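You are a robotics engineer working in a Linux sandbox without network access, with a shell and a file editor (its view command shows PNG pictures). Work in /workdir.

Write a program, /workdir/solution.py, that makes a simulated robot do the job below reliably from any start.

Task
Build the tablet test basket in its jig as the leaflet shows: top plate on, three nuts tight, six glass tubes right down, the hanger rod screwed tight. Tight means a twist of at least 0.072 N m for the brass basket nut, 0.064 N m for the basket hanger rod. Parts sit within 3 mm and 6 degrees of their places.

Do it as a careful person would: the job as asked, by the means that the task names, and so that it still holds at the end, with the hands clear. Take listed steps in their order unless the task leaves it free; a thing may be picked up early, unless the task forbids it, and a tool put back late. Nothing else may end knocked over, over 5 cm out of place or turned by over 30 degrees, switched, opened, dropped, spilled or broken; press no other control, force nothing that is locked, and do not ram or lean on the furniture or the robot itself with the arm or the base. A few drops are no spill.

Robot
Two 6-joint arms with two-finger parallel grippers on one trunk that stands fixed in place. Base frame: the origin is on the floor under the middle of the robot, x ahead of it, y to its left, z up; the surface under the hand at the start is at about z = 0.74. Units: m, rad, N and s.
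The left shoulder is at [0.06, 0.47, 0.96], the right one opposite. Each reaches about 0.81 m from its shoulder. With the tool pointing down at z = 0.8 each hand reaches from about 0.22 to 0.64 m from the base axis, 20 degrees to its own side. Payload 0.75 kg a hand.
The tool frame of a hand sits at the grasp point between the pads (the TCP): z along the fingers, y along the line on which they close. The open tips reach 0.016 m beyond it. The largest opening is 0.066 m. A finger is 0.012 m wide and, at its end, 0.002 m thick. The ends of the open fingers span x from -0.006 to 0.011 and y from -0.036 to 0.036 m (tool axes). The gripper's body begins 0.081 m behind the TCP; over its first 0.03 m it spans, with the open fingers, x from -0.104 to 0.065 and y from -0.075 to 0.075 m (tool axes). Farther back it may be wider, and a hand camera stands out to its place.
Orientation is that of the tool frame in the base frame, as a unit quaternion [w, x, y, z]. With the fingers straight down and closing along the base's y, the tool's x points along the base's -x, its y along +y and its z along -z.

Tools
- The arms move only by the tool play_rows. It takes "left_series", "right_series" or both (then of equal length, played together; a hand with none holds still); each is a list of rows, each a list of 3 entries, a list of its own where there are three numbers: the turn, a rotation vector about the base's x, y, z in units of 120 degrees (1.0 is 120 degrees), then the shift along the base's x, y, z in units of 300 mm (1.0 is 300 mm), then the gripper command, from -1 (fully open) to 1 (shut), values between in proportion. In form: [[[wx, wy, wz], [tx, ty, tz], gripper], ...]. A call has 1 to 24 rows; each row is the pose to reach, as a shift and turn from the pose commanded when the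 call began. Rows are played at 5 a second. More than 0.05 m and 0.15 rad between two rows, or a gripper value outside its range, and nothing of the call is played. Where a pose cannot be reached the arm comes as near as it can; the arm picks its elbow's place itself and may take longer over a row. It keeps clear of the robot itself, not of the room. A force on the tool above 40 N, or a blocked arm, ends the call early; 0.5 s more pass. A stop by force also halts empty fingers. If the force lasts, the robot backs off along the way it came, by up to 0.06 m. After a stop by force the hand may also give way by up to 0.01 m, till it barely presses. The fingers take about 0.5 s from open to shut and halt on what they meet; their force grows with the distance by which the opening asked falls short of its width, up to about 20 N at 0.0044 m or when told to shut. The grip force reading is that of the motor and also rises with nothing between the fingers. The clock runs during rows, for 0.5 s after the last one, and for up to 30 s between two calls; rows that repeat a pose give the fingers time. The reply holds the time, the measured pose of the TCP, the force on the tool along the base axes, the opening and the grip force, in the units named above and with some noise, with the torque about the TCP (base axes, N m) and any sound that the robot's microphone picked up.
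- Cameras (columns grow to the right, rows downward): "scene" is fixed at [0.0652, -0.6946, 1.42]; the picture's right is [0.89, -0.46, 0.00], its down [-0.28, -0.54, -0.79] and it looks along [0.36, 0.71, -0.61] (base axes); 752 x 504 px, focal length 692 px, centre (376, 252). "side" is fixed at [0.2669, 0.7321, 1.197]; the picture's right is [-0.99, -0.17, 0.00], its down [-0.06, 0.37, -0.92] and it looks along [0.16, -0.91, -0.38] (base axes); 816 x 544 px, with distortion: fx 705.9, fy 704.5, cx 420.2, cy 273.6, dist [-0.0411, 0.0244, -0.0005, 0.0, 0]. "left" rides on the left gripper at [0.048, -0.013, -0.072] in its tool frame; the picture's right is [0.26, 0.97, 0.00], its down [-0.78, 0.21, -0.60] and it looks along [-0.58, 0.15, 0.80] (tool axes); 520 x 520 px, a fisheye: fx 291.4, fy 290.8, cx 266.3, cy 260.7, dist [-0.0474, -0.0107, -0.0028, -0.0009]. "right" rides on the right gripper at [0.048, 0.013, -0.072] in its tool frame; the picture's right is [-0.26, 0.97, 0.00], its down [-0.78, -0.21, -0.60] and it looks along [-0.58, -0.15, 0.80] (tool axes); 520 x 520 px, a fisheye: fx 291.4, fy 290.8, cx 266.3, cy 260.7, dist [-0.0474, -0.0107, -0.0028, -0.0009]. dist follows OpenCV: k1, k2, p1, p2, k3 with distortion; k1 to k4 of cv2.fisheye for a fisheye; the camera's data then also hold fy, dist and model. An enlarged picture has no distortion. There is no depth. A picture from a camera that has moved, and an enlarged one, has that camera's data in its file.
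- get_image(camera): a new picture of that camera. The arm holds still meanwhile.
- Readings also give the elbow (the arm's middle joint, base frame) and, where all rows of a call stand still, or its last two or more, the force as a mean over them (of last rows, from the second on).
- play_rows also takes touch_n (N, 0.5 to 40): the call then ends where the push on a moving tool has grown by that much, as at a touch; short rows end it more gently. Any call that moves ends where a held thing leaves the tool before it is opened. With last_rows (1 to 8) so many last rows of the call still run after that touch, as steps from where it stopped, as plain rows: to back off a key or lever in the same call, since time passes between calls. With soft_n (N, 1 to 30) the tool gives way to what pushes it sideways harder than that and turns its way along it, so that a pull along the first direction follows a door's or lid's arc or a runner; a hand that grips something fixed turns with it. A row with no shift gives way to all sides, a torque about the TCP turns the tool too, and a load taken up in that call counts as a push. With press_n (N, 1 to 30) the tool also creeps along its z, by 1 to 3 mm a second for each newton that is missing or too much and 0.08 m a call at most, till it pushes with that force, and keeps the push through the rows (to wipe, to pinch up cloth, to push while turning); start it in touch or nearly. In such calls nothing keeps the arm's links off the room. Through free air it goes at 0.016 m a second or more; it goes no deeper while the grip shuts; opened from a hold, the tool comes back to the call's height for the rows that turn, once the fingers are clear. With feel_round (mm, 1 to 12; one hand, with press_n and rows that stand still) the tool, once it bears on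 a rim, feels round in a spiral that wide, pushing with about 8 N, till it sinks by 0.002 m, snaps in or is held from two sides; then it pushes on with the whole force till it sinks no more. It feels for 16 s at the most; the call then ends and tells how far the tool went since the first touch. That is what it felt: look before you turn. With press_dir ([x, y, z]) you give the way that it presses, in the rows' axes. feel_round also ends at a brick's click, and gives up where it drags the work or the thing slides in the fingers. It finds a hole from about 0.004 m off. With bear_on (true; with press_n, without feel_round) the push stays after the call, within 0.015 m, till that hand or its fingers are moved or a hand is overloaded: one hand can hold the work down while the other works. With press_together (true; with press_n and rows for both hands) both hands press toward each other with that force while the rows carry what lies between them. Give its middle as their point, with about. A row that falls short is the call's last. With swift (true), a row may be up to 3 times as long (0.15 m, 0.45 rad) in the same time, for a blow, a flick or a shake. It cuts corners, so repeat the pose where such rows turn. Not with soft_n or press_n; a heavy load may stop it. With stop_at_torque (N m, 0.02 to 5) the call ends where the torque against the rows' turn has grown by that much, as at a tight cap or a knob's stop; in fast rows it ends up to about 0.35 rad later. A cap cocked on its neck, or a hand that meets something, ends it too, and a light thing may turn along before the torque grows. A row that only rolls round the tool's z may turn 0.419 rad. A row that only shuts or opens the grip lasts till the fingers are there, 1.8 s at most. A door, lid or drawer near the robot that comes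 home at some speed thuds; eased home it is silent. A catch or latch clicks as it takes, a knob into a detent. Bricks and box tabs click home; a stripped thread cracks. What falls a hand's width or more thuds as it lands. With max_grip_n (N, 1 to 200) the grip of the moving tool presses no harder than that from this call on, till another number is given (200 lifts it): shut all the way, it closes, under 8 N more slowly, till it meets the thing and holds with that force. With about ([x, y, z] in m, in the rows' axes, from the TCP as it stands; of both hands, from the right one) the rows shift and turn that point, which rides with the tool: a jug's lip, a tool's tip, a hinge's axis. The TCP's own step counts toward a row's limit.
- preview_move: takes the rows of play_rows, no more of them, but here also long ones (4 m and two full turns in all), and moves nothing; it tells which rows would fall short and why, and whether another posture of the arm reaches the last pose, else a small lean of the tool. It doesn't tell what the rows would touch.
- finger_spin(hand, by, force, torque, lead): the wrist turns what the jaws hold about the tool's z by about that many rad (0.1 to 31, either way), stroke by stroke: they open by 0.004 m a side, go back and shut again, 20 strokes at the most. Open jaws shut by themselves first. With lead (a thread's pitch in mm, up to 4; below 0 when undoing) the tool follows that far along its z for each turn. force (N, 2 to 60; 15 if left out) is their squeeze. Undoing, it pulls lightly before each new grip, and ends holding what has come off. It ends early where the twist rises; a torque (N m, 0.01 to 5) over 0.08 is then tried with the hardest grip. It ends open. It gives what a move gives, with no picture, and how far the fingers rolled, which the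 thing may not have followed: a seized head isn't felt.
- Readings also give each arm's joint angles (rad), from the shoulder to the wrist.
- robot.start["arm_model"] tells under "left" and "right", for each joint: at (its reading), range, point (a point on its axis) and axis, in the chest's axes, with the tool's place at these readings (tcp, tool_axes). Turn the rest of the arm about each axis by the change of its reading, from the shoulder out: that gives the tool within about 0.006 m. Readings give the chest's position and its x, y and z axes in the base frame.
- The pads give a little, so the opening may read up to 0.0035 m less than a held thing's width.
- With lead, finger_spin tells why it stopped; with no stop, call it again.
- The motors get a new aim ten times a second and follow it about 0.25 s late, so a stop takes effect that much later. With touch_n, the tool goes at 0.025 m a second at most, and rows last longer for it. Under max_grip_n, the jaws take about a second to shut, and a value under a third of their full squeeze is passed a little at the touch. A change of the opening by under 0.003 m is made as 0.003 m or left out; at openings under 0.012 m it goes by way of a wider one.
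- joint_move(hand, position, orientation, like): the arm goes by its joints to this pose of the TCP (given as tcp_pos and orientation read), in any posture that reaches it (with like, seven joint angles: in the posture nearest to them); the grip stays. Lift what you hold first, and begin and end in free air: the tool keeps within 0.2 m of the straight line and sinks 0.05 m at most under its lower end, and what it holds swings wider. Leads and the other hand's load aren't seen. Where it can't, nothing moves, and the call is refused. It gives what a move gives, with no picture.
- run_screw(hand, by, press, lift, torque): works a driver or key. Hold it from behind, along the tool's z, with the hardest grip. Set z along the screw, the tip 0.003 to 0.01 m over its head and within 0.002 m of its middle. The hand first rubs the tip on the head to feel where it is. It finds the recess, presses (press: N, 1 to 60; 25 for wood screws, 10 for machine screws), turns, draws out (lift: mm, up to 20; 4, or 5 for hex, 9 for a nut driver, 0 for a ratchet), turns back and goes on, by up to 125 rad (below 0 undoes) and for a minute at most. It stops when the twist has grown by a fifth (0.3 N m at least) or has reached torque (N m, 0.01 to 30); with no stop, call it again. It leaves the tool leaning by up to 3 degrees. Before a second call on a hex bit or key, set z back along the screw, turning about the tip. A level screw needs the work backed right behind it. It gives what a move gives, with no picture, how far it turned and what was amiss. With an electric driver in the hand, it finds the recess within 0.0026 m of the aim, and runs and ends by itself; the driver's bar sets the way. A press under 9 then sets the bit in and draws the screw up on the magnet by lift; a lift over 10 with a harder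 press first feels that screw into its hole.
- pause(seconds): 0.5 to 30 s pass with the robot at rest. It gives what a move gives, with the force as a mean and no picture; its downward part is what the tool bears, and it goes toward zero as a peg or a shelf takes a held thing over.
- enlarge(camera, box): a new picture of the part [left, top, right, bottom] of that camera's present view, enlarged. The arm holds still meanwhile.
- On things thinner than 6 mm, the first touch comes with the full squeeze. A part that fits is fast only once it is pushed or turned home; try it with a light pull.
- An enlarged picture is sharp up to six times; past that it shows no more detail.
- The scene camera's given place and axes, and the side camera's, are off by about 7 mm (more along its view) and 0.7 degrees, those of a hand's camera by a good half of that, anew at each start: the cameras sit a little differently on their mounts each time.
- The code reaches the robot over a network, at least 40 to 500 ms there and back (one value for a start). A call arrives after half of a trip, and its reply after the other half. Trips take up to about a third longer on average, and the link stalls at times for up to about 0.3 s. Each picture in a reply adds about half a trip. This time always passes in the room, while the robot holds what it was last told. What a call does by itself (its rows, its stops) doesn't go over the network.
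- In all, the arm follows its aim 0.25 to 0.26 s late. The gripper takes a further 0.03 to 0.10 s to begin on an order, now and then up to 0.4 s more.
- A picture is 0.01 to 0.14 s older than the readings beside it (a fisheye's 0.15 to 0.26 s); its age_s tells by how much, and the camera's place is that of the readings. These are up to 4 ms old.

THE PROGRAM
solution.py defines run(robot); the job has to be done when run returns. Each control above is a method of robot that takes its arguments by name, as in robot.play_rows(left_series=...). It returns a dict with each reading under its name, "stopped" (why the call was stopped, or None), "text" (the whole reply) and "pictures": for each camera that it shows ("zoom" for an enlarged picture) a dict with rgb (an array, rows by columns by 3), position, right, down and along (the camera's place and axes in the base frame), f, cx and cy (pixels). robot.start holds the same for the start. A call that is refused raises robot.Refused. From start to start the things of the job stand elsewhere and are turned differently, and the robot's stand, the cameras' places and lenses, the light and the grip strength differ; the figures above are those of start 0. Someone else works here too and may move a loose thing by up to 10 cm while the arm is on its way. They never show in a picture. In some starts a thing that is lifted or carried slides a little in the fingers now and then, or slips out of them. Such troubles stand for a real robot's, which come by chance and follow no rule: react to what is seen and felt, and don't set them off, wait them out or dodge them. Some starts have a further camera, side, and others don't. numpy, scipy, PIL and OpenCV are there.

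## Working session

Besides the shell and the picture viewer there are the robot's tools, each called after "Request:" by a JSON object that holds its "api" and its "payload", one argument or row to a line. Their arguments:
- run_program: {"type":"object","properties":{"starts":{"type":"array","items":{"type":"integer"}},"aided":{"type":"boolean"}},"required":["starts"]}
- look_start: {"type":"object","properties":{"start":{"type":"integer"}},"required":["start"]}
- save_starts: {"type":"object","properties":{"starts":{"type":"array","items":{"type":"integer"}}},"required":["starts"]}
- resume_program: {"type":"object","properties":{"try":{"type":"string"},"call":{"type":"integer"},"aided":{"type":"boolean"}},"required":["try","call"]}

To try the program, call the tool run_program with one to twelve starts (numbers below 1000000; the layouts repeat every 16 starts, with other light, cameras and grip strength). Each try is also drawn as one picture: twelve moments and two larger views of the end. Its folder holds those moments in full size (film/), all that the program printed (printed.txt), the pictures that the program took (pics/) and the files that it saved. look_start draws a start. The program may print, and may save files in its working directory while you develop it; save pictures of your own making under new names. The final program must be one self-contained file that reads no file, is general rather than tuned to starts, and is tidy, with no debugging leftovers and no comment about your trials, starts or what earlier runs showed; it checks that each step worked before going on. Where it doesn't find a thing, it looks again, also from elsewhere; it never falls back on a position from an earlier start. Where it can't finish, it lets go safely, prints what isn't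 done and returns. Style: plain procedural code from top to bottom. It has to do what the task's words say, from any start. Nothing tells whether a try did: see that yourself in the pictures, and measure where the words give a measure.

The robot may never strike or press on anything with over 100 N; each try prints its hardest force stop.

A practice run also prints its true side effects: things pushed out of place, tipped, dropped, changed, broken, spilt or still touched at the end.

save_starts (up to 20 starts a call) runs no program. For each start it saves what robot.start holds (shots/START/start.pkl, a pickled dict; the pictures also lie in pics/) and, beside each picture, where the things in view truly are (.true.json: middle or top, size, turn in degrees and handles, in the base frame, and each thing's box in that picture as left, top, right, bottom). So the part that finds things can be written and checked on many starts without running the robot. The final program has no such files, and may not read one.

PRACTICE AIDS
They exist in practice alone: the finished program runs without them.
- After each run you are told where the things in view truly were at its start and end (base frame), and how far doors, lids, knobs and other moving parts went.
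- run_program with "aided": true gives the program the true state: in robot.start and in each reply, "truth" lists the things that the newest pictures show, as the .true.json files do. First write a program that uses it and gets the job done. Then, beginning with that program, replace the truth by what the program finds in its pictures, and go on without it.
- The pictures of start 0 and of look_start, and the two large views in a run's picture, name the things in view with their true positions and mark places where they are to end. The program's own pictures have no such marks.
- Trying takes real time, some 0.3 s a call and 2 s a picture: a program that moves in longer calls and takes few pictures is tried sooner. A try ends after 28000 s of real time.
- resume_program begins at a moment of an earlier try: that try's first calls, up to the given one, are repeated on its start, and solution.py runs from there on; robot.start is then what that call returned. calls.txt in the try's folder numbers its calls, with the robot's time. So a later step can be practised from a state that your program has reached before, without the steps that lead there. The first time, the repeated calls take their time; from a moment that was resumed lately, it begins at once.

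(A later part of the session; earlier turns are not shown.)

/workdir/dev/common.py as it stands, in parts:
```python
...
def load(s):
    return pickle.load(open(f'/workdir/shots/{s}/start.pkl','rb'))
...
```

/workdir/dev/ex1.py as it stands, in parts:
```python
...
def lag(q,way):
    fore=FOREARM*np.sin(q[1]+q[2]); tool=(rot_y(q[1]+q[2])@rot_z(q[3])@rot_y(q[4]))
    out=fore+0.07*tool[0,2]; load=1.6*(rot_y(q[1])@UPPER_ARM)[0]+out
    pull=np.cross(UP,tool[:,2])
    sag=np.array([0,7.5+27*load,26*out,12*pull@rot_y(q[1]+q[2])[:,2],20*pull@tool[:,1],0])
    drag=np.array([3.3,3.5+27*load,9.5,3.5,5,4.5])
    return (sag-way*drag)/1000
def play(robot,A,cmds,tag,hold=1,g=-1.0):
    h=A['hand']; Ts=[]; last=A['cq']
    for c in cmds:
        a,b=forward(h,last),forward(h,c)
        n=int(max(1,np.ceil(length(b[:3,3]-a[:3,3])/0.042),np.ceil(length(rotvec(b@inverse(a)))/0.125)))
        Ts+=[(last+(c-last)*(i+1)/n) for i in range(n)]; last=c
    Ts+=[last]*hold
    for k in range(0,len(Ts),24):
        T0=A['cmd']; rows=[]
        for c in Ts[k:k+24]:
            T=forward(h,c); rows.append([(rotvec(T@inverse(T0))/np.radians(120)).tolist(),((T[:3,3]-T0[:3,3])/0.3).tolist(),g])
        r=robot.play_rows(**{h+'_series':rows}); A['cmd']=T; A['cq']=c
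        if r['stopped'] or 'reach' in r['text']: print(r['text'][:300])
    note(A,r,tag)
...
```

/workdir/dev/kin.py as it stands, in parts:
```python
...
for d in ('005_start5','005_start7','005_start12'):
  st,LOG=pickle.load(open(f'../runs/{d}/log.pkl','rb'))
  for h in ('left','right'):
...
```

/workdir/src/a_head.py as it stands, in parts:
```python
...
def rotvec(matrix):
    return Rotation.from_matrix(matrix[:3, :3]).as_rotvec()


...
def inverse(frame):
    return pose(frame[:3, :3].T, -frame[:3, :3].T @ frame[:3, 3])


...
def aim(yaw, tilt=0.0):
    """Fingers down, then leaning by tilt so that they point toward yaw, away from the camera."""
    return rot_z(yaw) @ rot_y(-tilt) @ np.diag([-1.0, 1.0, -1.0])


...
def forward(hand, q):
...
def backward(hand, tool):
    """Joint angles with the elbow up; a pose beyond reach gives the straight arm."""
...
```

```bash
cd /workdir/dev; cat > an3.py <<'EOF'
exec(open('../src/a_head.py').read()); import pickle
np.set_printoptions(precision=1,suppress=True,linewidth=200)
L=pickle.load(open('../runs/009_start5/log.pkl','rb')); prev=None
for tag,t,cq,q,goal,way,ja,F,Q in L[:81]:
    if prev is not None: print(tag.ljust(6),' '.join('%5.1f'%v for v in (q-prev)*1e3),' | ',' '.join('%5.1f'%v for v in (q-cq)*1e3))
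    prev=q
EOF
python an3.py
```

```text
move   -488.2 608.2 -737.9  98.3 -163.7 -286.7  |    5.3   8.5  10.2  -2.7   3.8   6.9
pre     45.8  48.8 -52.5  49.4  48.9  42.9  |    1.1   7.3   7.7  -3.2   2.8  -0.2
s0.001   0.4   0.9  -2.3  -0.1   1.4   0.6  |    0.5   7.2   6.3  -4.4   3.1  -0.6
s0.001   1.4   1.8  -2.0   1.4   1.0   1.3  |    0.9   8.0   5.3  -4.0   3.2  -0.2
s0.001   0.3   0.1  -0.4  -0.1   0.3   0.4  |    0.2   7.1   5.9  -5.0   2.5  -0.8
s0.001   1.6   0.4   0.8  -0.3  -1.4   1.4  |    0.8   6.5   7.7  -6.4   0.1  -0.4
s0.001  -0.2   0.5  -0.7   5.4  -1.2   1.2  |   -0.4   6.0   7.9  -2.0  -2.1  -0.3
s0.001   0.1   0.3  -0.4  -0.0   0.1   0.2  |   -1.3   5.3   8.5  -3.0  -2.9  -1.1
s0.001   0.7   3.4  -1.4  -0.5   2.3   0.8  |   -1.6   7.7   8.1  -4.5  -1.6  -1.3
s0.001   1.4   1.8  -1.7   1.4   0.7   1.3  |   -1.2   8.5   7.4  -4.1  -1.9  -1.0
s0.001   0.1   0.9  -1.6   3.4   2.8   0.0  |   -2.0   8.3   6.9  -1.7  -0.1  -2.0
s0.001   0.1   0.3  -0.5  -0.0   0.1   0.2  |   -2.9   7.6   7.4  -2.7  -1.0  -2.8
s0.001   0.1   0.3  -0.5  -0.0   0.1   0.2  |   -3.8   6.9   8.0  -3.8  -1.9  -3.6
s0.001   2.6  -1.0   0.8  -0.6  -0.2   2.7  |   -2.2   5.0   9.7  -5.3  -3.1  -2.0
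s0.001   0.2   1.5  -2.2   5.1   3.7   0.0  |   -3.0   5.5   8.5  -1.2  -0.4  -3.0
s0.001   0.1   0.3  -0.5  -0.0   0.1   0.2  |   -3.8   4.8   9.1  -2.2  -1.2  -3.8
s0.001   1.9   1.2  -1.4   1.3   0.9   1.9  |   -2.9   5.0   8.7  -1.9  -1.3  -2.9
s0.001   1.1  -1.0   1.9   2.6  -1.7   0.6  |   -2.9   3.0  11.6  -0.3  -4.0  -3.3
s0.001   0.6   1.6  -2.3  -1.2   2.4   0.9  |   -3.3   3.5  10.2  -2.5  -2.6  -3.4
s0.001   0.7  -0.4   1.2  -0.1  -1.0   0.5  |   -3.6   2.1  12.5  -3.6  -4.6  -3.9
s0.001   0.6   0.2   0.4  -0.1  -0.7   0.5  |   -4.0   1.3  13.9  -4.8  -6.3  -4.3
s0.001  -0.2  -0.1   0.9   4.6  -0.4  -0.7  |   -5.2   0.2  15.8  -1.2  -7.7  -6.1
s0.003   2.2   4.8  -2.3   4.1   9.1   2.4  |   -5.9   2.0  16.5  -0.1  -1.6  -6.7
s0.003   3.2   2.9  -2.9   1.1   0.5   3.1  |   -5.8   1.8  16.6  -2.0  -4.1  -6.6
s0.003   5.5   2.9  -3.2   0.1   4.7   8.0  |   -3.3   1.7  16.4  -4.9  -2.4  -1.6
s0.003   3.7   5.7  -2.5   3.4   1.1   2.9  |   -2.6   4.5  16.8  -4.4  -4.3  -1.7
s0.003   3.6   0.2  -1.7  -0.7   0.8   3.9  |   -2.0   1.7  18.2  -8.2  -6.5  -0.8
s0.003   5.7   5.8  -8.6   2.1   8.1   6.5  |    0.7   4.5  12.5  -9.1  -1.3   2.7
s0.003  -0.1   0.7   0.5   3.4   0.7   1.6  |   -2.4   2.2  16.0  -8.8  -3.6   1.2
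s0.003   2.0   2.4  -2.4  12.1   1.7   3.3  |   -3.4   1.6  16.6   0.3  -5.0   1.5
s0.003   1.7   1.5   0.5   1.5  -1.3   1.2  |   -4.7   0.1  20.1  -1.1  -9.3  -0.3
s0.003   2.7   9.0 -11.8   2.9   8.8   1.6  |   -5.0   6.1  11.3  -1.2  -3.5  -1.7
s0.003   3.3   1.4  -0.3   1.4  -0.5   1.0  |   -4.7   4.5  13.9  -2.8  -7.0  -3.7
s0.003   3.6   0.0   0.5   3.9  -1.1   3.1  |   -4.1   1.6  17.5  -1.9 -11.1  -3.6
s0.003   1.0   8.2  -2.6   4.7   5.9   2.7  |   -6.1   6.7  17.9  -0.2  -8.3  -3.9
s0.003   3.5   2.0  -4.6   0.1   4.5   4.3  |   -5.5   5.7  16.3  -3.1  -6.7  -2.6
s0.01   10.9   4.4   0.6  12.8   5.2   5.8  |   -4.6   0.2  26.8  -0.3 -11.6  -6.8
s0.01   14.3  13.5 -17.0   2.7  11.7  17.8  |   -0.4   3.6  19.9  -7.5  -9.9   1.0
s0.01    8.3   8.3  -6.2  12.6   9.9   4.2  |   -2.1   1.9  23.7  -5.0 -10.0  -4.8
s0.01    8.0   9.4 -13.8  13.0  13.6  11.4  |   -4.1   1.4  19.8  -2.0  -6.3  -3.4
s0.01   11.4   9.4  -6.8  12.6   7.9   9.5  |   -2.7   0.7  23.0   0.6  -8.4  -3.9
s0.01    9.5  10.3 -11.8   3.5  11.9  13.1  |   -3.2   1.0  21.2  -5.8  -6.5  -0.9
s0.01    9.2  13.2 -16.4  11.2  13.1   6.9  |   -4.0   4.2  14.8  -4.6  -3.4  -4.0
s0.01    7.2   3.4   0.3  13.3   2.3   8.6  |   -6.8  -2.4  25.2  -1.3 -11.0  -5.4
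j0       4.2   7.3  -6.6   1.1   5.7   0.9  |   -6.6   5.0  18.6  -0.2  -5.4  -4.5
j0       3.8  -1.4   1.8   0.7  -2.7  -0.8  |   -6.8   3.6  20.4   0.5  -8.1  -5.3
j0       5.3   0.6  -0.8   0.6   1.4   5.5  |   -5.5   4.2  19.5   1.1  -6.8   0.2
j0       3.7   0.6  -0.5  -0.1  -0.5  -0.4  |   -5.8   4.7  19.0   1.1  -7.3  -0.2
j0       3.9  -0.8   2.2  -0.3  -1.8  -0.8  |   -5.9   3.9  21.2   0.7  -9.1  -1.0
j0       4.1   1.1  -2.8  -0.2   1.0   0.5  |   -5.8   5.1  18.4   0.6  -8.1  -0.5
j1       3.1   7.1  -7.5  -1.2   8.3  -1.6  |   -2.8   8.2  10.9  -0.7   0.2  -2.2
j1       0.2  -0.2   0.6  -0.0  -0.5   0.0  |   -2.6   4.0  11.6  -0.7  -0.2  -2.1
j1       0.4   0.0   0.9  -1.2  -3.9   1.8  |   -2.2   0.0  12.4  -1.8  -4.1  -0.3
j1      -0.3   7.3  -0.2   0.7   2.1  -1.1  |   -2.5   3.3  12.3  -1.1  -2.0  -1.4
j1       0.0   0.0   0.7   0.0  -0.6  -0.2  |   -2.5  -0.7  12.9  -1.1  -2.7  -1.6
j1      -0.2   1.7   0.2   0.8  -3.6  -1.0  |   -2.6  -3.0  13.1  -0.3  -6.2  -2.6
j2      -0.2   5.0   1.0   0.3  -1.6   0.7  |   -2.8   2.0  18.1   0.1  -7.8  -1.9
j2       0.3   2.7  -8.2  -1.0   6.8   4.1  |   -2.5   4.7  13.9  -1.0  -1.0   2.2
j2       0.1   0.9  -2.2   0.7  -0.6   0.2  |   -2.4   5.5  15.7  -0.2  -1.6   2.4
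j2       0.5   0.4  -0.1  -2.1  -5.6  -0.3  |   -2.0   5.9  19.6  -2.3  -7.2   2.1
j2      -0.6   1.6  -2.6   1.9   2.2  -2.2  |   -2.5   7.5  21.0  -0.4  -5.0  -0.1
j2       0.6  -1.6  -8.0  -0.8   0.2   2.1  |   -1.9   5.9  17.0  -1.2  -4.8   2.0
j3       0.0   0.0   0.7   0.0  -0.6  -0.2  |   -1.9   5.9  17.7  -5.2  -5.4   1.8
j3       0.1   2.2  -3.4   8.0   2.4   0.3  |   -1.8   8.1  14.2  -1.2  -3.0   2.2
j3       0.8  -1.9   3.6  -2.1  -7.1  -0.4  |   -1.0   6.2  17.8  -7.3 -10.0   1.8
j3       0.4  -0.4   1.6   0.0  -1.3  -0.0  |   -0.6   5.8  19.4 -11.3 -11.3   1.7
j3      -0.5   2.1  -2.5  11.4   5.3  -2.0  |   -1.1   8.0  16.9  -3.9  -6.0  -0.3
j3       0.2  -0.2   2.5   7.4  -3.7  -0.9  |   -0.9   7.8  19.4  -0.5  -9.7  -1.2
j4      -0.5   0.5   0.3   1.9   0.3  -0.7  |   -1.5   8.3  19.7   1.4 -13.4  -1.9
j4       0.9   1.0  -4.7  -4.4  12.1   5.4  |   -0.6   9.3  15.0  -3.1  -5.4   3.5
j4       0.1   0.3  -0.8   0.2   1.1  -3.7  |   -0.5   9.6  14.2  -2.9  -8.3  -0.2
j4      -0.8   0.3  -0.9   2.2   6.3  -1.8  |   -1.4   9.9  13.3  -0.7  -5.9  -2.0
j4      -0.1  -0.4   1.3   0.0  -0.8  -0.4  |   -1.5   9.5  14.6  -0.7 -10.8  -2.4
j4       0.2   0.2  -0.6  -3.2   7.3   3.6  |   -1.2   9.7  13.9  -3.9  -7.5   1.2
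j5       0.2  -0.2   0.3  -0.0  -0.2   0.1  |   -1.1   9.5  14.2  -3.9  -7.7  -2.7
j5       0.0   0.0   0.3   0.0  -0.3  -0.1  |   -1.1   9.5  14.6  -3.9  -8.0  -6.8
j5       0.3  -0.0  -0.2   0.7   1.5   8.7  |   -0.7   9.5  14.3  -3.2  -6.5  -2.2
j5      -0.4   0.5   0.5   1.9   0.2  -2.6  |   -1.1  10.0  14.9  -1.2  -6.3  -8.8
j5      -0.2   0.3   1.9   0.1  -3.0   5.2  |   -1.3  10.3  16.8  -1.1  -9.3  -7.5
j5       0.5   1.3  -2.8  -0.9   5.9  11.8  |   -0.7  11.6  14.0  -2.1  -3.4   0.3
```

```bash
cd /workdir/dev; cat > an3.py <<'EOF'
exec(open('../src/a_head.py').read()); import pickle
np.set_printoptions(precision=1,suppress=True,linewidth=200)
L=pickle.load(open('../runs/009_start5/log.pkl','rb')); prev=None
f=lambda v,k='%6.2f':' '.join(k%x for x in v)
for tag,t,cq,q,goal,way,ja,F,Q in L[2:23]+L[69:81]:
    T=forward('left',q); C=forward('left',cq)
    if prev is not None: print(tag.ljust(6),'cmd',f(C[:3,3]*1e3,'%7.2f'),'quat',f(Rotation.from_matrix(C[:3,:3]).as_quat()*1e3,'%6.1f'),'| d',f((T[:3,3]-prev[:3,3])*1e3,'%5.1f'),'|',f(rotvec(T@inverse(prev))*1e3,'%5.1f'))
    prev=T
EOF
python an3.py
```

```text
s0.001 cmd  470.73  195.22 1043.33 quat  106.3  984.3    1.6  141.2 | d   0.3  -0.0   0.3 |  -0.0  -0.0  -0.0
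s0.001 cmd  471.18  195.74 1043.16 quat  106.3  984.3    2.4  141.1 | d   0.8   0.6  -0.2 |   2.0  -0.2   0.3
s0.001 cmd  471.63  196.27 1043.00 quat  106.3  984.3    3.2  140.9 | d   0.1   0.1   0.1 |  -0.0  -0.0  -0.0
s0.001 cmd  472.09  196.79 1042.84 quat  106.3  984.3    4.1  140.7 | d   0.5   0.5  -0.4 |   0.0   0.0   0.0
s0.001 cmd  472.54  197.32 1042.67 quat  106.3  984.3    4.9  140.6 | d   0.9   0.5   0.2 |   3.8  -4.4  -1.5
s0.001 cmd  472.99  197.85 1042.51 quat  106.3  984.4    5.7  140.4 | d   0.1   0.0   0.0 |  -0.0  -0.0  -0.0
s0.001 cmd  473.44  198.38 1042.35 quat  106.4  984.4    6.5  140.2 | d   0.2   0.2  -1.3 |   2.4   3.7   0.3
s0.001 cmd  473.89  198.91 1042.18 quat  106.4  984.4    7.4  140.0 | d   0.8   0.6  -0.3 |   2.0  -0.2   0.3
s0.001 cmd  474.34  199.44 1042.02 quat  106.4  984.4    8.2  139.9 | d   0.3   0.7   0.1 |   3.9  -0.4   0.5
s0.001 cmd  474.79  199.97 1041.86 quat  106.4  984.4    9.0  139.7 | d   0.1   0.0   0.0 |  -0.0  -0.0  -0.0
s0.001 cmd  475.23  200.50 1041.70 quat  106.4  984.4    9.8  139.5 | d   0.1   0.0   0.0 |   0.0   0.0   0.0
s0.001 cmd  475.68  201.03 1041.53 quat  106.4  984.5   10.7  139.3 | d   0.5   1.1   0.2 |  -0.0  -0.0  -0.0
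s0.001 cmd  476.12  201.57 1041.37 quat  106.4  984.5   11.5  139.1 | d   0.5   1.0   0.0 |   5.9  -0.6   0.8
s0.001 cmd  476.57  202.10 1041.21 quat  106.4  984.5   12.3  138.9 | d   0.1   0.0  -0.0 |  -0.0  -0.0   0.0
s0.001 cmd  477.01  202.64 1041.05 quat  106.4  984.5   13.1  138.8 | d   0.8   0.9  -0.1 |   2.0  -0.2   0.3
s0.001 cmd  477.45  203.17 1040.89 quat  106.4  984.5   14.0  138.6 | d   0.5   0.9   0.0 |   1.8  -2.2   0.2
s0.001 cmd  477.90  203.71 1040.73 quat  106.4  984.5   14.8  138.4 | d   0.1  -0.0  -0.1 |   0.2   2.0   0.0
s0.001 cmd  478.34  204.25 1040.56 quat  106.4  984.5   15.6  138.2 | d   0.1   0.3  -0.2 |   0.0   0.0   0.0
s0.001 cmd  478.78  204.78 1040.40 quat  106.5  984.6   16.4  138.0 | d   0.2   0.2  -0.2 |  -0.0  -0.0  -0.0
s0.001 cmd  479.22  205.32 1040.24 quat  106.5  984.6   17.3  137.8 | d   0.4   0.7  -0.1 |   3.7  -2.4   0.5
j4     cmd  537.38  288.97 1018.53 quat   90.9  982.2  126.9  104.2 | d  60.2  84.9 -26.6 | 225.5  45.8  56.4
j4     cmd  536.69  289.35 1018.45 quat   90.6  982.3  127.7  102.4 | d  -1.5   0.4   0.5 |   0.9  10.3  -0.5
j4     cmd  535.99  289.74 1018.38 quat   90.3  982.5  128.5  100.6 | d  -0.0   0.1   0.1 |  -0.4  -0.5   3.9
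j4     cmd  535.29  290.12 1018.32 quat   90.0  982.6  129.2   98.7 | d  -0.9   0.5   0.2 |   4.1   3.3   2.9
j4     cmd  534.60  290.51 1018.26 quat   89.7  982.7  130.0   96.9 | d  -0.1   0.0  -0.2 |  -0.0  -0.0   0.0
j4     cmd  533.90  290.89 1018.20 quat   89.4  982.8  130.8   95.1 | d  -1.4   0.2  -0.2 |   0.9   8.1  -0.9
j5     cmd  533.90  290.89 1018.20 quat   91.4  982.6  130.9   94.9 | d   0.0   0.1   0.0 |  -0.0   0.0   0.0
j5     cmd  533.90  290.89 1018.20 quat   93.3  982.4  131.1   94.6 | d  -0.0   0.0  -0.1 |   0.0  -0.0   0.0
j5     cmd  533.90  290.89 1018.20 quat   95.3  982.2  131.3   94.3 | d  -0.1   0.4   0.1 |   2.8   2.8  -7.4
j5     cmd  533.90  290.89 1018.20 quat   97.3  982.0  131.5   94.1 | d   0.0   0.2  -0.3 |   1.8  -0.5   2.1
j5     cmd  533.90  290.89 1018.20 quat   99.2  981.8  131.7   93.8 | d   0.2  -0.2  -0.7 |   0.8   0.6  -6.1
j5     cmd  533.90  290.89 1018.20 quat  101.2  981.6  131.9   93.5 | d  -0.5   0.4   0.1 |   3.4   7.0  -8.8
```

```bash
cd /workdir/dev; cat > an3.py <<'EOF'
exec(open('../src/a_head.py').read()); import pickle
L=pickle.load(open('../runs/009_start5/log.pkl','rb')); prev=None
f=lambda v,k='%6.2f':' '.join(k%x for x in v)
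for tag,t,cq,q,goal,way,ja,F,Q in L[2:45]+L[75:81]:
    j=np.array(ja)[[0,1,3,4,5,6]]*[-1,1,1,-1,1,-1]; T=forward('left',j); C=forward('left',cq); 
    if prev is not None: print(tag.ljust(6),'dj',f((j-prev)*1e3,'%3.0f'),'| lag',f((j-cq)*1e3,'%5.1f'),'| ik-j',f((q-j)*1e3,'%5.1f'),'| cmd',f(C[:3,3]*1e3,'%7.2f'))
    prev=j
EOF
python an3.py
```

```text
s0.001 dj   0   2  -2   1   0   0 | lag  -0.0   8.0   6.0  -3.0   3.0   0.0 | ik-j   0.5  -0.8   0.3  -1.4   0.1  -0.6 | cmd  470.73  195.22 1043.33
s0.001 dj   1   0   0   0   0   2 | lag  -0.0   7.0   7.0  -4.0   2.0   1.0 | ik-j   0.9   1.0  -1.7   0.0   1.2  -1.2 | cmd  471.18  195.74 1043.16
s0.001 dj   0   2  -2   0   0   0 | lag  -1.0   8.0   6.0  -5.0   1.0   0.0 | ik-j   1.2  -0.9  -0.1  -0.0   1.5  -0.8 | cmd  471.63  196.27 1043.00
s0.001 dj   2   0   0   0   0   2 | lag  -0.0   7.0   7.0  -6.0   0.0   1.0 | ik-j   0.8  -0.5   0.7  -0.4   0.1  -1.4 | cmd  472.09  196.79 1042.84
s0.001 dj   0   1  -2   4   2   0 | lag  -1.0   7.0   6.0  -3.0   1.0   0.0 | ik-j   0.6  -1.0   1.9   1.0  -3.1  -0.3 | cmd  472.54  197.32 1042.67
s0.001 dj   0   0   0   0   0   0 | lag  -2.0   6.0   7.0  -4.0   0.0  -1.0 | ik-j   0.7  -0.7   1.5   1.0  -2.9  -0.1 | cmd  472.99  197.85 1042.51
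s0.001 dj   0   4  -1   0   0   0 | lag  -3.0   9.0   7.0  -5.0  -1.0  -2.0 | ik-j   1.4  -1.3   1.1   0.5  -0.6   0.7 | cmd  473.44  198.38 1042.35
s0.001 dj   4   2  -2   0   2   3 | lag  -0.0  10.0   6.0  -6.0   0.0   0.0 | ik-j  -1.2  -1.5   1.4   1.9  -1.9  -1.0 | cmd  473.89  198.91 1042.18
s0.001 dj   0   0   0   5   3   0 | lag  -1.0   9.0   7.0  -2.0   2.0  -1.0 | ik-j  -1.0  -0.7  -0.1   0.3  -2.1  -1.0 | cmd  474.34  199.44 1042.02
s0.001 dj   0   0   0   0   0   0 | lag  -2.0   8.0   8.0  -3.0   1.0  -2.0 | ik-j  -0.9  -0.4  -0.6   0.3  -2.0  -0.8 | cmd  474.79  199.97 1041.86
s0.001 dj   0   0  -2   0   0   0 | lag  -3.0   7.0   7.0  -4.0   0.0  -3.0 | ik-j  -0.8  -0.1   1.0   0.2  -1.9  -0.6 | cmd  475.23  200.50 1041.70
s0.001 dj   1   1   0   0   0   2 | lag  -3.0   7.0   8.0  -5.0  -1.0  -2.0 | ik-j   0.8  -2.0   1.7  -0.3  -2.1   0.0 | cmd  475.68  201.03 1041.53
s0.001 dj   0   0  -2   4   4   2 | lag  -4.0   6.0   7.0  -2.0   2.0  -1.0 | ik-j   1.0  -0.5   1.5   0.8  -2.4  -2.0 | cmd  476.12  201.57 1041.37
s0.001 dj   0   0   0   0   0   0 | lag  -5.0   5.0   8.0  -3.0   1.0  -2.0 | ik-j   1.2  -0.2   1.1   0.8  -2.2  -1.8 | cmd  476.57  202.10 1041.21
s0.001 dj   4   0   0   0   0   2 | lag  -2.0   4.0   9.0  -4.0   0.0  -1.0 | ik-j  -0.9   1.0  -0.3   2.1  -1.3  -1.9 | cmd  477.01  202.64 1041.05
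s0.001 dj   0   0   0   5  -2   0 | lag  -3.0   3.0  10.0  -0.0  -3.0  -2.0 | ik-j   0.1  -0.0   1.6  -0.3  -1.0  -1.3 | cmd  477.45  203.17 1040.89
s0.001 dj   0   2   0   0   2   0 | lag  -4.0   4.0  11.0  -1.0  -2.0  -3.0 | ik-j   0.7  -0.5  -0.8  -1.5  -0.6  -0.4 | cmd  477.90  203.71 1040.73
s0.001 dj   2   0   0   0   0   0 | lag  -3.0   3.0  12.0  -2.0  -3.0  -4.0 | ik-j  -0.6  -0.9   0.5  -1.6  -1.6   0.1 | cmd  478.34  204.25 1040.56
s0.001 dj   0   0   0   0   0   0 | lag  -4.0   2.0  13.0  -3.0  -4.0  -5.0 | ik-j  -0.0  -0.7   0.9  -1.8  -2.3   0.7 | cmd  478.78  204.78 1040.40
s0.001 dj   0   0   0   3   0   1 | lag  -5.0   1.0  14.0  -1.0  -5.0  -5.0 | ik-j  -0.2  -0.8   1.8  -0.2  -2.7  -1.1 | cmd  479.22  205.32 1040.24
s0.003 dj   1   5  -1   4   7   4 | lag  -7.0   3.0  16.0  -0.0  -1.0  -4.0 | ik-j   1.1  -1.0   0.5  -0.1  -0.6  -2.7 | cmd  480.53  206.94 1039.76
s0.003 dj   6   2  -4   0   2   3 | lag  -4.0   2.0  15.0  -3.0  -2.0  -4.0 | ik-j  -1.8  -0.2   1.6   1.0  -2.1  -2.6 | cmd  481.84  208.57 1039.28
s0.003 dj   3   4  -2   2   3   6 | lag  -4.0   3.0  16.0  -4.0  -2.0  -1.0 | ik-j   0.7  -1.3   0.4  -0.9  -0.4  -0.6 | cmd  483.14  210.20 1038.80
s0.003 dj   5   5  -5   1   4   3 | lag  -2.0   5.0  14.0  -6.0  -1.0  -1.0 | ik-j  -0.6  -0.5   2.8   1.6  -3.3  -0.7 | cmd  484.43  211.84 1038.32
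s0.003 dj   4   0   0   0   0   5 | lag  -1.0   2.0  17.0  -9.0  -4.0   1.0 | ik-j  -1.0  -0.3   1.2   0.8  -2.5  -1.8 | cmd  485.71  213.49 1037.84
s0.003 dj   5   5  -7   4   5   6 | lag   1.0   4.0  13.0  -8.0  -2.0   4.0 | ik-j  -0.3   0.5  -0.5  -1.1   0.7  -1.3 | cmd  486.99  215.14 1037.36
s0.003 dj   0   2  -2   3   3   1 | lag  -2.0   3.0  14.0  -8.0  -2.0   2.0 | ik-j  -0.4  -0.8   2.0  -0.8  -1.6  -0.8 | cmd  488.26  216.80 1036.89
s0.003 dj   2   2   0  11   0   2 | lag  -3.0   2.0  17.0  -0.0  -5.0   1.0 | ik-j  -0.4  -0.4  -0.4   0.3   0.0   0.5 | cmd  489.52  218.47 1036.41
s0.003 dj   2   3  -1   1   0   2 | lag  -4.0   2.0  19.0  -2.0  -8.0  -0.0 | ik-j  -0.7  -1.9   1.1   0.9  -1.3  -0.3 | cmd  490.78  220.14 1035.94
s0.003 dj   3   7  -9   4   7   2 | lag  -4.0   6.0  13.0  -1.0  -4.0  -1.0 | ik-j  -1.0   0.1  -1.7  -0.2   0.5  -0.7 | cmd  492.02  221.82 1035.47
s0.003 dj   2   2  -2   2   0   1 | lag  -5.0   5.0  14.0  -2.0  -7.0  -3.0 | ik-j   0.3  -0.5  -0.1  -0.8  -0.0  -0.7 | cmd  493.26  223.50 1035.00
s0.003 dj   3   0   0   3   0   4 | lag  -5.0   2.0  17.0  -2.0 -10.0  -2.0 | ik-j   0.9  -0.4   0.5   0.1  -1.1  -1.6 | cmd  494.49  225.19 1034.53
s0.003 dj   2   9  -3   4   7   3 | lag  -6.0   8.0  17.0  -1.0  -6.0  -2.0 | ik-j  -0.1  -1.3   0.9   0.8  -2.3  -1.9 | cmd  495.71  226.89 1034.06
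s0.003 dj   4   0  -2   0   0   4 | lag  -5.0   5.0  18.0  -4.0  -9.0  -1.0 | ik-j  -0.5   0.7  -1.7   0.9   2.3  -1.6 | cmd  496.93  228.59 1033.59
s0.01  dj  10   5  -2  14   7   5 | lag  -5.0  -0.0  26.0  -0.0 -12.0  -6.0 | ik-j   0.4   0.2   0.8  -0.3   0.4  -0.8 | cmd  500.92  234.31 1032.05
s0.01  dj  16  14 -15   1  12  19 | lag   1.0   4.0  21.0  -9.0 -10.0   3.0 | ik-j  -1.4  -0.4  -1.1   1.5   0.1  -2.0 | cmd  504.83  240.09 1030.51
s0.01  dj   7   8  -7  14  11   2 | lag  -2.0   2.0  24.0  -5.0  -9.0  -5.0 | ik-j  -0.1  -0.1  -0.3   0.0  -1.0   0.2 | cmd  508.64  245.93 1028.99
s0.01  dj   8   9 -14  13  12  12 | lag  -4.0   1.0  20.0  -2.0  -7.0  -3.0 | ik-j  -0.1   0.4  -0.2   0.0   0.7  -0.4 | cmd  512.36  251.84 1027.49
s0.01  dj  11   9  -7  14   9   9 | lag  -3.0  -0.0  23.0   2.0  -8.0  -4.0 | ik-j   0.3   0.7   0.0  -1.4  -0.4   0.1 | cmd  515.98  257.80 1026.00
s0.01  dj  10  10 -11   1  10  14 | lag  -3.0  -0.0  22.0  -7.0  -8.0  -0.0 | ik-j  -0.2   1.0  -0.8   1.2   1.5  -0.9 | cmd  519.52  263.81 1024.52
s0.01  dj   9  14 -17  13  16   7 | lag  -4.0   4.0  15.0  -4.0  -2.0  -3.0 | ik-j   0.0   0.2  -0.2  -0.6  -1.4  -1.0 | cmd  522.95  269.88 1023.06
s0.01  dj   7   4  -2  12   2   9 | lag  -7.0  -2.0  23.0  -2.0 -10.0  -4.0 | ik-j   0.2  -0.4   2.2   0.7  -1.0  -1.4 | cmd  526.29  276.00 1021.61
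j5     dj  30  36 -33  22  28   7 | lag  -1.0  10.0  14.0  -4.0  -6.0  -1.0 | ik-j  -0.1  -0.5   0.2   0.1  -1.7  -1.7 | cmd  533.90  290.89 1018.20
j5     dj   0   0   0   0   0   0 | lag  -1.0  10.0  14.0  -4.0  -6.0  -5.0 | ik-j  -0.1  -0.5   0.6   0.1  -2.0  -1.8 | cmd  533.90  290.89 1018.20
j5     dj   0   0   0   0   1   7 | lag  -1.0  10.0  14.0  -4.0  -5.0  -2.0 | ik-j   0.3  -0.5   0.3   0.8  -1.5  -0.2 | cmd  533.90  290.89 1018.20
j5     dj   0   0   0   0   0   0 | lag  -1.0  10.0  14.0  -4.0  -5.0  -6.0 | ik-j  -0.1   0.0   0.9   2.8  -1.3  -2.8 | cmd  533.90  290.89 1018.20
j5     dj   0   0   2   0  -3   3 | lag  -1.0  10.0  16.0  -4.0  -8.0  -7.0 | ik-j  -0.3   0.3   0.8   2.9  -1.3  -0.5 | cmd  533.90  290.89 1018.20
j5     dj   0   0  -2   2   5  11 | lag  -1.0  10.0  14.0  -2.0  -3.0  -0.0 | ik-j   0.3   1.6  -0.0  -0.1  -0.4   0.3 | cmd  533.90  290.89 1018.20
```

```bash
cd /workdir/dev; cat > an4.py <<'EOF'
exec(open('../src/a_head.py').read()); import pickle
L=pickle.load(open('../runs/009_start5/log.pkl','rb'))
f=lambda v,k='%6.2f':' '.join(k%x for x in v)
for part in (L[3:45],L[83:125]):
    J=np.array([np.array(r[6])[[0,1,3,4,5,6]]*[-1,1,1,-1,1,-1] for r in part]); C=np.array([r[2] for r in part]); m=(J-C)[15:].mean(0)
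    for j,c,r in list(zip(J,C,part))[(0 if part[0] is not L[3] else 16):]:
        T=forward('left',j-m); U=forward('left',c)
        print(r[0].ljust(6),'pos',f(U[:3,3]*1e3,'%7.2f'),'res',f((T[:3,3]-U[:3,3])*1e3,'%4.1f'),'| quat',f(Rotation.from_matrix(U[:3,:3]).as_quat()*1e3,'%6.1f'),'res',f(rotvec(T@inverse(U))*1e3,'%4.0f'))
EOF
python an4.py
```

```text
s0.001 pos  477.90  203.71 1040.73 res  0.6 -0.1  1.3 | quat  106.4  984.5   14.8  138.4 res    1   -2    1
s0.001 pos  478.34  204.25 1040.56 res  0.7  0.2  1.5 | quat  106.4  984.5   15.6  138.2 res   -1   -2    3
s0.001 pos  478.78  204.78 1040.40 res  0.2 -0.4  1.6 | quat  106.5  984.6   16.4  138.0 res   -3   -3    3
s0.001 pos  479.22  205.32 1040.24 res  0.1 -0.4  1.9 | quat  106.5  984.6   17.3  137.8 res   -2   -5    2
s0.003 pos  480.53  206.94 1039.76 res -1.1 -0.5  0.1 | quat  106.5  984.6   19.7  137.2 res    4    1   -1
s0.003 pos  481.84  208.57 1039.28 res -0.4  0.1  0.8 | quat  106.5  984.6   22.2  136.6 res   -0    1    2
s0.003 pos  483.14  210.20 1038.80 res -0.6 -0.0 -0.0 | quat  106.5  984.7   24.6  136.0 res    1    3   -1
s0.003 pos  484.43  211.84 1038.32 res -0.0  0.3 -0.4 | quat  106.5  984.7   27.1  135.3 res    0    5    1
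s0.003 pos  485.71  213.49 1037.84 res -0.3  0.4  0.0 | quat  106.5  984.7   29.5  134.7 res   -4    4   -0
s0.003 pos  486.99  215.14 1037.36 res  0.8  1.1  0.4 | quat  106.4  984.7   32.0  134.0 res   -2    4   -1
s0.003 pos  488.26  216.80 1036.89 res -0.2 -0.0  0.5 | quat  106.4  984.7   34.4  133.4 res   -3    4   -2
s0.003 pos  489.52  218.47 1036.41 res  0.3  0.8  0.4 | quat  106.4  984.7   36.9  132.7 res    3   -2   -2
s0.003 pos  490.78  220.14 1035.94 res  0.0 -0.0 -0.2 | quat  106.4  984.7   39.3  132.0 res    1   -1   -3
s0.003 pos  492.02  221.82 1035.47 res  0.7 -0.2 -0.3 | quat  106.3  984.7   41.7  131.2 res    2   -0   -1
s0.003 pos  493.26  223.50 1035.00 res  0.6 -1.0 -0.1 | quat  106.3  984.7   44.2  130.5 res   -1   -2   -1
s0.003 pos  494.49  225.19 1034.53 res  0.4 -0.9  0.5 | quat  106.2  984.7   46.6  129.8 res   -2   -5   -2
s0.003 pos  495.71  226.89 1034.06 res  0.0 -1.0 -2.6 | quat  106.2  984.7   49.0  129.0 res    4    3   -2
s0.003 pos  496.93  228.59 1033.59 res  0.1 -1.1 -1.4 | quat  106.1  984.7   51.4  128.3 res   -1    0   -3
s0.01  pos  500.92  234.31 1032.05 res -0.5  0.2 -1.3 | quat  105.9  984.6   59.4  125.6 res    2   -2    1
s0.01  pos  504.83  240.09 1030.51 res  0.6  0.9 -2.1 | quat  105.6  984.5   67.4  122.8 res   -3    4   -1
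s0.01  pos  508.64  245.93 1028.99 res -0.4  0.7 -2.0 | quat  105.3  984.3   75.3  119.8 res   -1    3    4
s0.01  pos  512.36  251.84 1027.49 res -0.3  0.2 -0.1 | quat  104.9  984.1   83.2  116.7 res    1   -1    0
s0.01  pos  515.98  257.80 1026.00 res -0.1  1.5 -0.3 | quat  104.5  983.8   91.0  113.5 res    4   -2    2
s0.01  pos  519.52  263.81 1024.52 res -0.8 -0.1 -0.5 | quat  104.0  983.5   98.7  110.1 res   -3    2   -2
s0.01  pos  522.95  269.88 1023.06 res -0.4 -0.2 -0.2 | quat  103.4  983.2  106.3  106.6 res    0    3    2
s0.01  pos  526.29  276.00 1021.61 res -1.0 -1.2  0.6 | quat  102.8  982.8  113.9  102.9 res   -1   -4   -3
s0.001 pos  566.73  122.39 1056.51 res -2.1 -0.4 -0.8 | quat   95.6  964.9  -57.0  237.7 res    2   -1   -0
s0.001 pos  567.21  123.05 1056.21 res -1.7 -0.1  0.3 | quat   95.6  965.0  -56.1  237.6 res    0   -3   -0
s0.001 pos  567.68  123.70 1055.92 res -1.3  0.0 -0.3 | quat   95.6  965.1  -55.1  237.4 res   -0   -2    0
s0.001 pos  568.16  124.36 1055.62 res -0.9 -0.7 -0.3 | quat   95.5  965.2  -54.2  237.3 res    5    2   -0
s0.001 pos  568.63  125.03 1055.33 res -1.0 -0.8 -0.3 | quat   95.5  965.3  -53.3  237.2 res    3    2   -0
s0.001 pos  569.11  125.69 1055.03 res -0.8 -0.5  0.3 | quat   95.4  965.4  -52.4  237.1 res    2    1   -1
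s0.001 pos  569.58  126.35 1054.74 res -0.6 -0.1  0.3 | quat   95.4  965.4  -51.5  237.0 res    2    1   -2
s0.001 pos  570.05  127.01 1054.45 res  0.1  0.6  0.1 | quat   95.4  965.5  -50.5  236.9 res    2   -1    0
s0.001 pos  570.52  127.68 1054.15 res -0.4 -0.0  0.4 | quat   95.3  965.6  -49.6  236.8 res    0   -1   -0
s0.001 pos  570.99  128.34 1053.86 res -0.3 -0.4  0.2 | quat   95.3  965.7  -48.7  236.7 res   -2   -2   -0
s0.001 pos  571.46  129.01 1053.57 res -0.8 -0.4 -0.0 | quat   95.2  965.8  -47.8  236.5 res    2    1   -0
s0.001 pos  571.92  129.68 1053.27 res -1.3 -1.1  0.3 | quat   95.2  965.8  -46.9  236.4 res    1    1   -3
s0.001 pos  572.39  130.34 1052.98 res -0.8 -0.5 -0.3 | quat   95.2  965.9  -46.0  236.3 res    2    0   -2
s0.001 pos  572.85  131.01 1052.69 res  0.2  0.8 -0.3 | quat   95.1  966.0  -45.0  236.2 res    2    1    0
s0.001 pos  573.31  131.68 1052.40 res -0.4  0.2  0.2 | quat   95.1  966.1  -44.1  236.0 res    0   -0   -2
s0.001 pos  573.78  132.35 1052.10 res -0.4 -0.0  0.6 | quat   95.0  966.2  -43.2  235.9 res   -2   -1   -2
s0.001 pos  574.24  133.02 1051.81 res -0.9  0.1  0.1 | quat   95.0  966.2  -42.3  235.8 res    4    2   -3
s0.001 pos  574.70  133.69 1051.52 res -0.4  0.3  0.6 | quat   94.9  966.3  -41.4  235.6 res    1    0   -2
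s0.001 pos  575.16  134.37 1051.23 res  0.8 -0.6 -1.0 | quat   94.9  966.4  -40.5  235.5 res    4    1   -0
s0.001 pos  575.61  135.04 1050.94 res  0.3 -0.8 -1.4 | quat   94.8  966.5  -39.5  235.4 res    5    1   -0
s0.003 pos  576.98  137.06 1050.06 res  0.6 -0.2 -0.5 | quat   94.7  966.7  -36.8  235.0 res    1   -0   -1
s0.003 pos  578.33  139.10 1049.19 res -0.4 -0.9  0.1 | quat   94.5  966.9  -34.1  234.5 res   -1    3   -2
s0.003 pos  579.68  141.14 1048.32 res -0.3 -0.3  0.9 | quat   94.4  967.1  -31.3  234.1 res   -4    2   -2
s0.003 pos  581.01  143.18 1047.45 res -0.2  0.3 -0.1 | quat   94.2  967.3  -28.6  233.6 res    6   -1    1
s0.003 pos  582.34  145.24 1046.59 res -0.8 -0.7  0.8 | quat   94.1  967.5  -25.9  233.1 res    1   -1    2
s0.003 pos  583.65  147.30 1045.72 res -0.6 -0.4 -0.6 | quat   93.9  967.7  -23.1  232.6 res    3    2    1
s0.003 pos  584.96  149.36 1044.86 res -0.3  0.2  0.3 | quat   93.7  967.9  -20.4  232.1 res   -0    2    1
s0.003 pos  586.25  151.44 1044.00 res -0.7 -0.5 -1.0 | quat   93.5  968.1  -17.7  231.6 res    2    5   -1
s0.003 pos  587.53  153.52 1043.14 res -0.4  0.3  0.1 | quat   93.4  968.3  -15.0  231.1 res   -1    2   -3
s0.003 pos  588.81  155.61 1042.28 res -0.5  0.4  0.2 | quat   93.2  968.5  -12.3  230.5 res    1    3    1
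s0.003 pos  590.07  157.70 1041.42 res -0.5 -0.4  0.6 | quat   93.0  968.7   -9.6  230.0 res   -3    2    1
s0.003 pos  591.32  159.80 1040.57 res -0.2 -0.2  0.8 | quat   92.8  968.9   -6.9  229.4 res    1   -1   -1
s0.003 pos  592.56  161.91 1039.71 res  0.3  0.3  1.1 | quat   92.6  969.1   -4.2  228.8 res   -2   -2   -2
s0.003 pos  593.79  164.02 1038.86 res  0.6  0.6  0.2 | quat   92.4  969.2   -1.5  228.2 res   -0   -0   -4
s0.01  pos  597.81  171.11 1036.04 res  1.2  1.8  1.4 | quat   91.6  969.8    7.5  226.0 res   -4   -5    1
s0.01  pos  601.71  178.27 1033.23 res  1.0  1.6  0.2 | quat   90.8  970.3   16.4  223.7 res   -6   -7    6
s0.01  pos  605.48  185.49 1030.45 res  0.4 -0.1 -2.1 | quat   90.0  970.7   25.3  221.2 res   -1    1   -4
s0.01  pos  609.13  192.77 1027.68 res  0.7  0.5 -2.4 | quat   89.1  971.1   34.1  218.6 res   -1    3    1
s0.01  pos  612.66  200.11 1024.94 res  0.1  0.3 -1.4 | quat   88.2  971.5   42.8  215.8 res    1    1    2
s0.01  pos  616.05  207.51 1022.22 res  0.1 -0.1  0.7 | quat   87.2  971.8   51.5  212.9 res    1   -1    3
s0.01  pos  619.32  214.96 1019.51 res  0.1 -0.9  0.8 | quat   86.1  972.1   60.1  209.8 res   -2   -5    4
s0.01  pos  622.46  222.46 1016.83 res  0.3 -0.6  1.2 | quat   85.0  972.3   68.6  206.5 res   -1   -9   -0
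```

```bash
cd /workdir/dev; cat > an5.py <<'EOF'
exec(open('../src/a_head.py').read()); import pickle,warnings; warnings.simplefilter('ignore')
s=open('ex1.py').read(); exec(s[:s.index('def play')])
rows=[]
for d in ('009_start5','008_start0','008_start1','008_start4','008_start5'):
    L=pickle.load(open(f'../runs/{d}/log.pkl','rb'))
    for a,r in zip(L[:-1],L[1:]):
        if 'pause' in r[0]: continue
        j=np.array(r[6])[[0,1,3,4,5,6]]*[-1,1,1,-1,1,-1]; e=j-r[2]-lag(j,0)
        rows.append((forward('left',r[2]),forward('left',a[2]),e))
E=np.array([r[2] for r in rows]); E=np.clip(E-E.mean(0),-0.015,0.015); E/=E.std(0)
R=Rotation.from_matrix([r[0][:3,:3] for r in rows]); P=np.array([r[0][:3,3] for r in rows])
C={'pos':P,'quat':R.as_quat(),'rotvec':R.as_rotvec(),'mat':R.as_matrix().reshape(-1,9),'q':np.array([backward('left',r[0]) for r in rows]),
 'rel':np.array([rotvec(r[0]@inverse(r[1])) for r in rows]),'dpos':np.array([r[0][:3,3]-r[1][:3,3] for r in rows]),'rvdown':(R*Rotation.from_matrix(aim(0).T)).as_rotvec()}
for s in ('xyz','zyx','yxz','zxy','xzy','yzx','zyz'): C[s]=R.as_euler(s)
per=1/np.arange(20,2500,0.15); out=[]
for k,c in C.items():
    for i in range(c.shape[1]):
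        S=np.abs(np.exp(2j*np.pi*c[:,i][None]/per[:,None])@E)/np.sqrt(len(E)); a,b=np.unravel_index(S.argmax(),S.shape)
        out.append((S.max().round(1),k,i,per[a].round(6),b))
for o in sorted(out)[::-1][:12]: print(o)
EOF
python an5.py
```

```text
(np.float64(10.0), 'mat', 8, np.float64(0.04717), np.int64(1))
(np.float64(8.4), 'quat', 3, np.float64(0.046512), np.int64(1))
(np.float64(8.3), 'yxz', 0, np.float64(0.05), np.int64(1))
(np.float64(8.3), 'xyz', 1, np.float64(0.05), np.int64(1))
(np.float64(8.2), 'rel', 1, np.float64(0.05), np.int64(1))
(np.float64(8.2), 'pos', 2, np.float64(0.033956), np.int64(1))
(np.float64(8.1), 'mat', 6, np.float64(0.05), np.int64(1))
(np.float64(8.0), 'yxz', 1, np.float64(0.05), np.int64(1))
(np.float64(8.0), 'mat', 7, np.float64(0.05), np.int64(1))
(np.float64(7.6), 'zxy', 2, np.float64(0.046512), np.int64(1))
(np.float64(7.6), 'quat', 2, np.float64(0.024752), np.int64(1))
(np.float64(7.5), 'zyx', 2, np.float64(0.05), np.int64(1))
```

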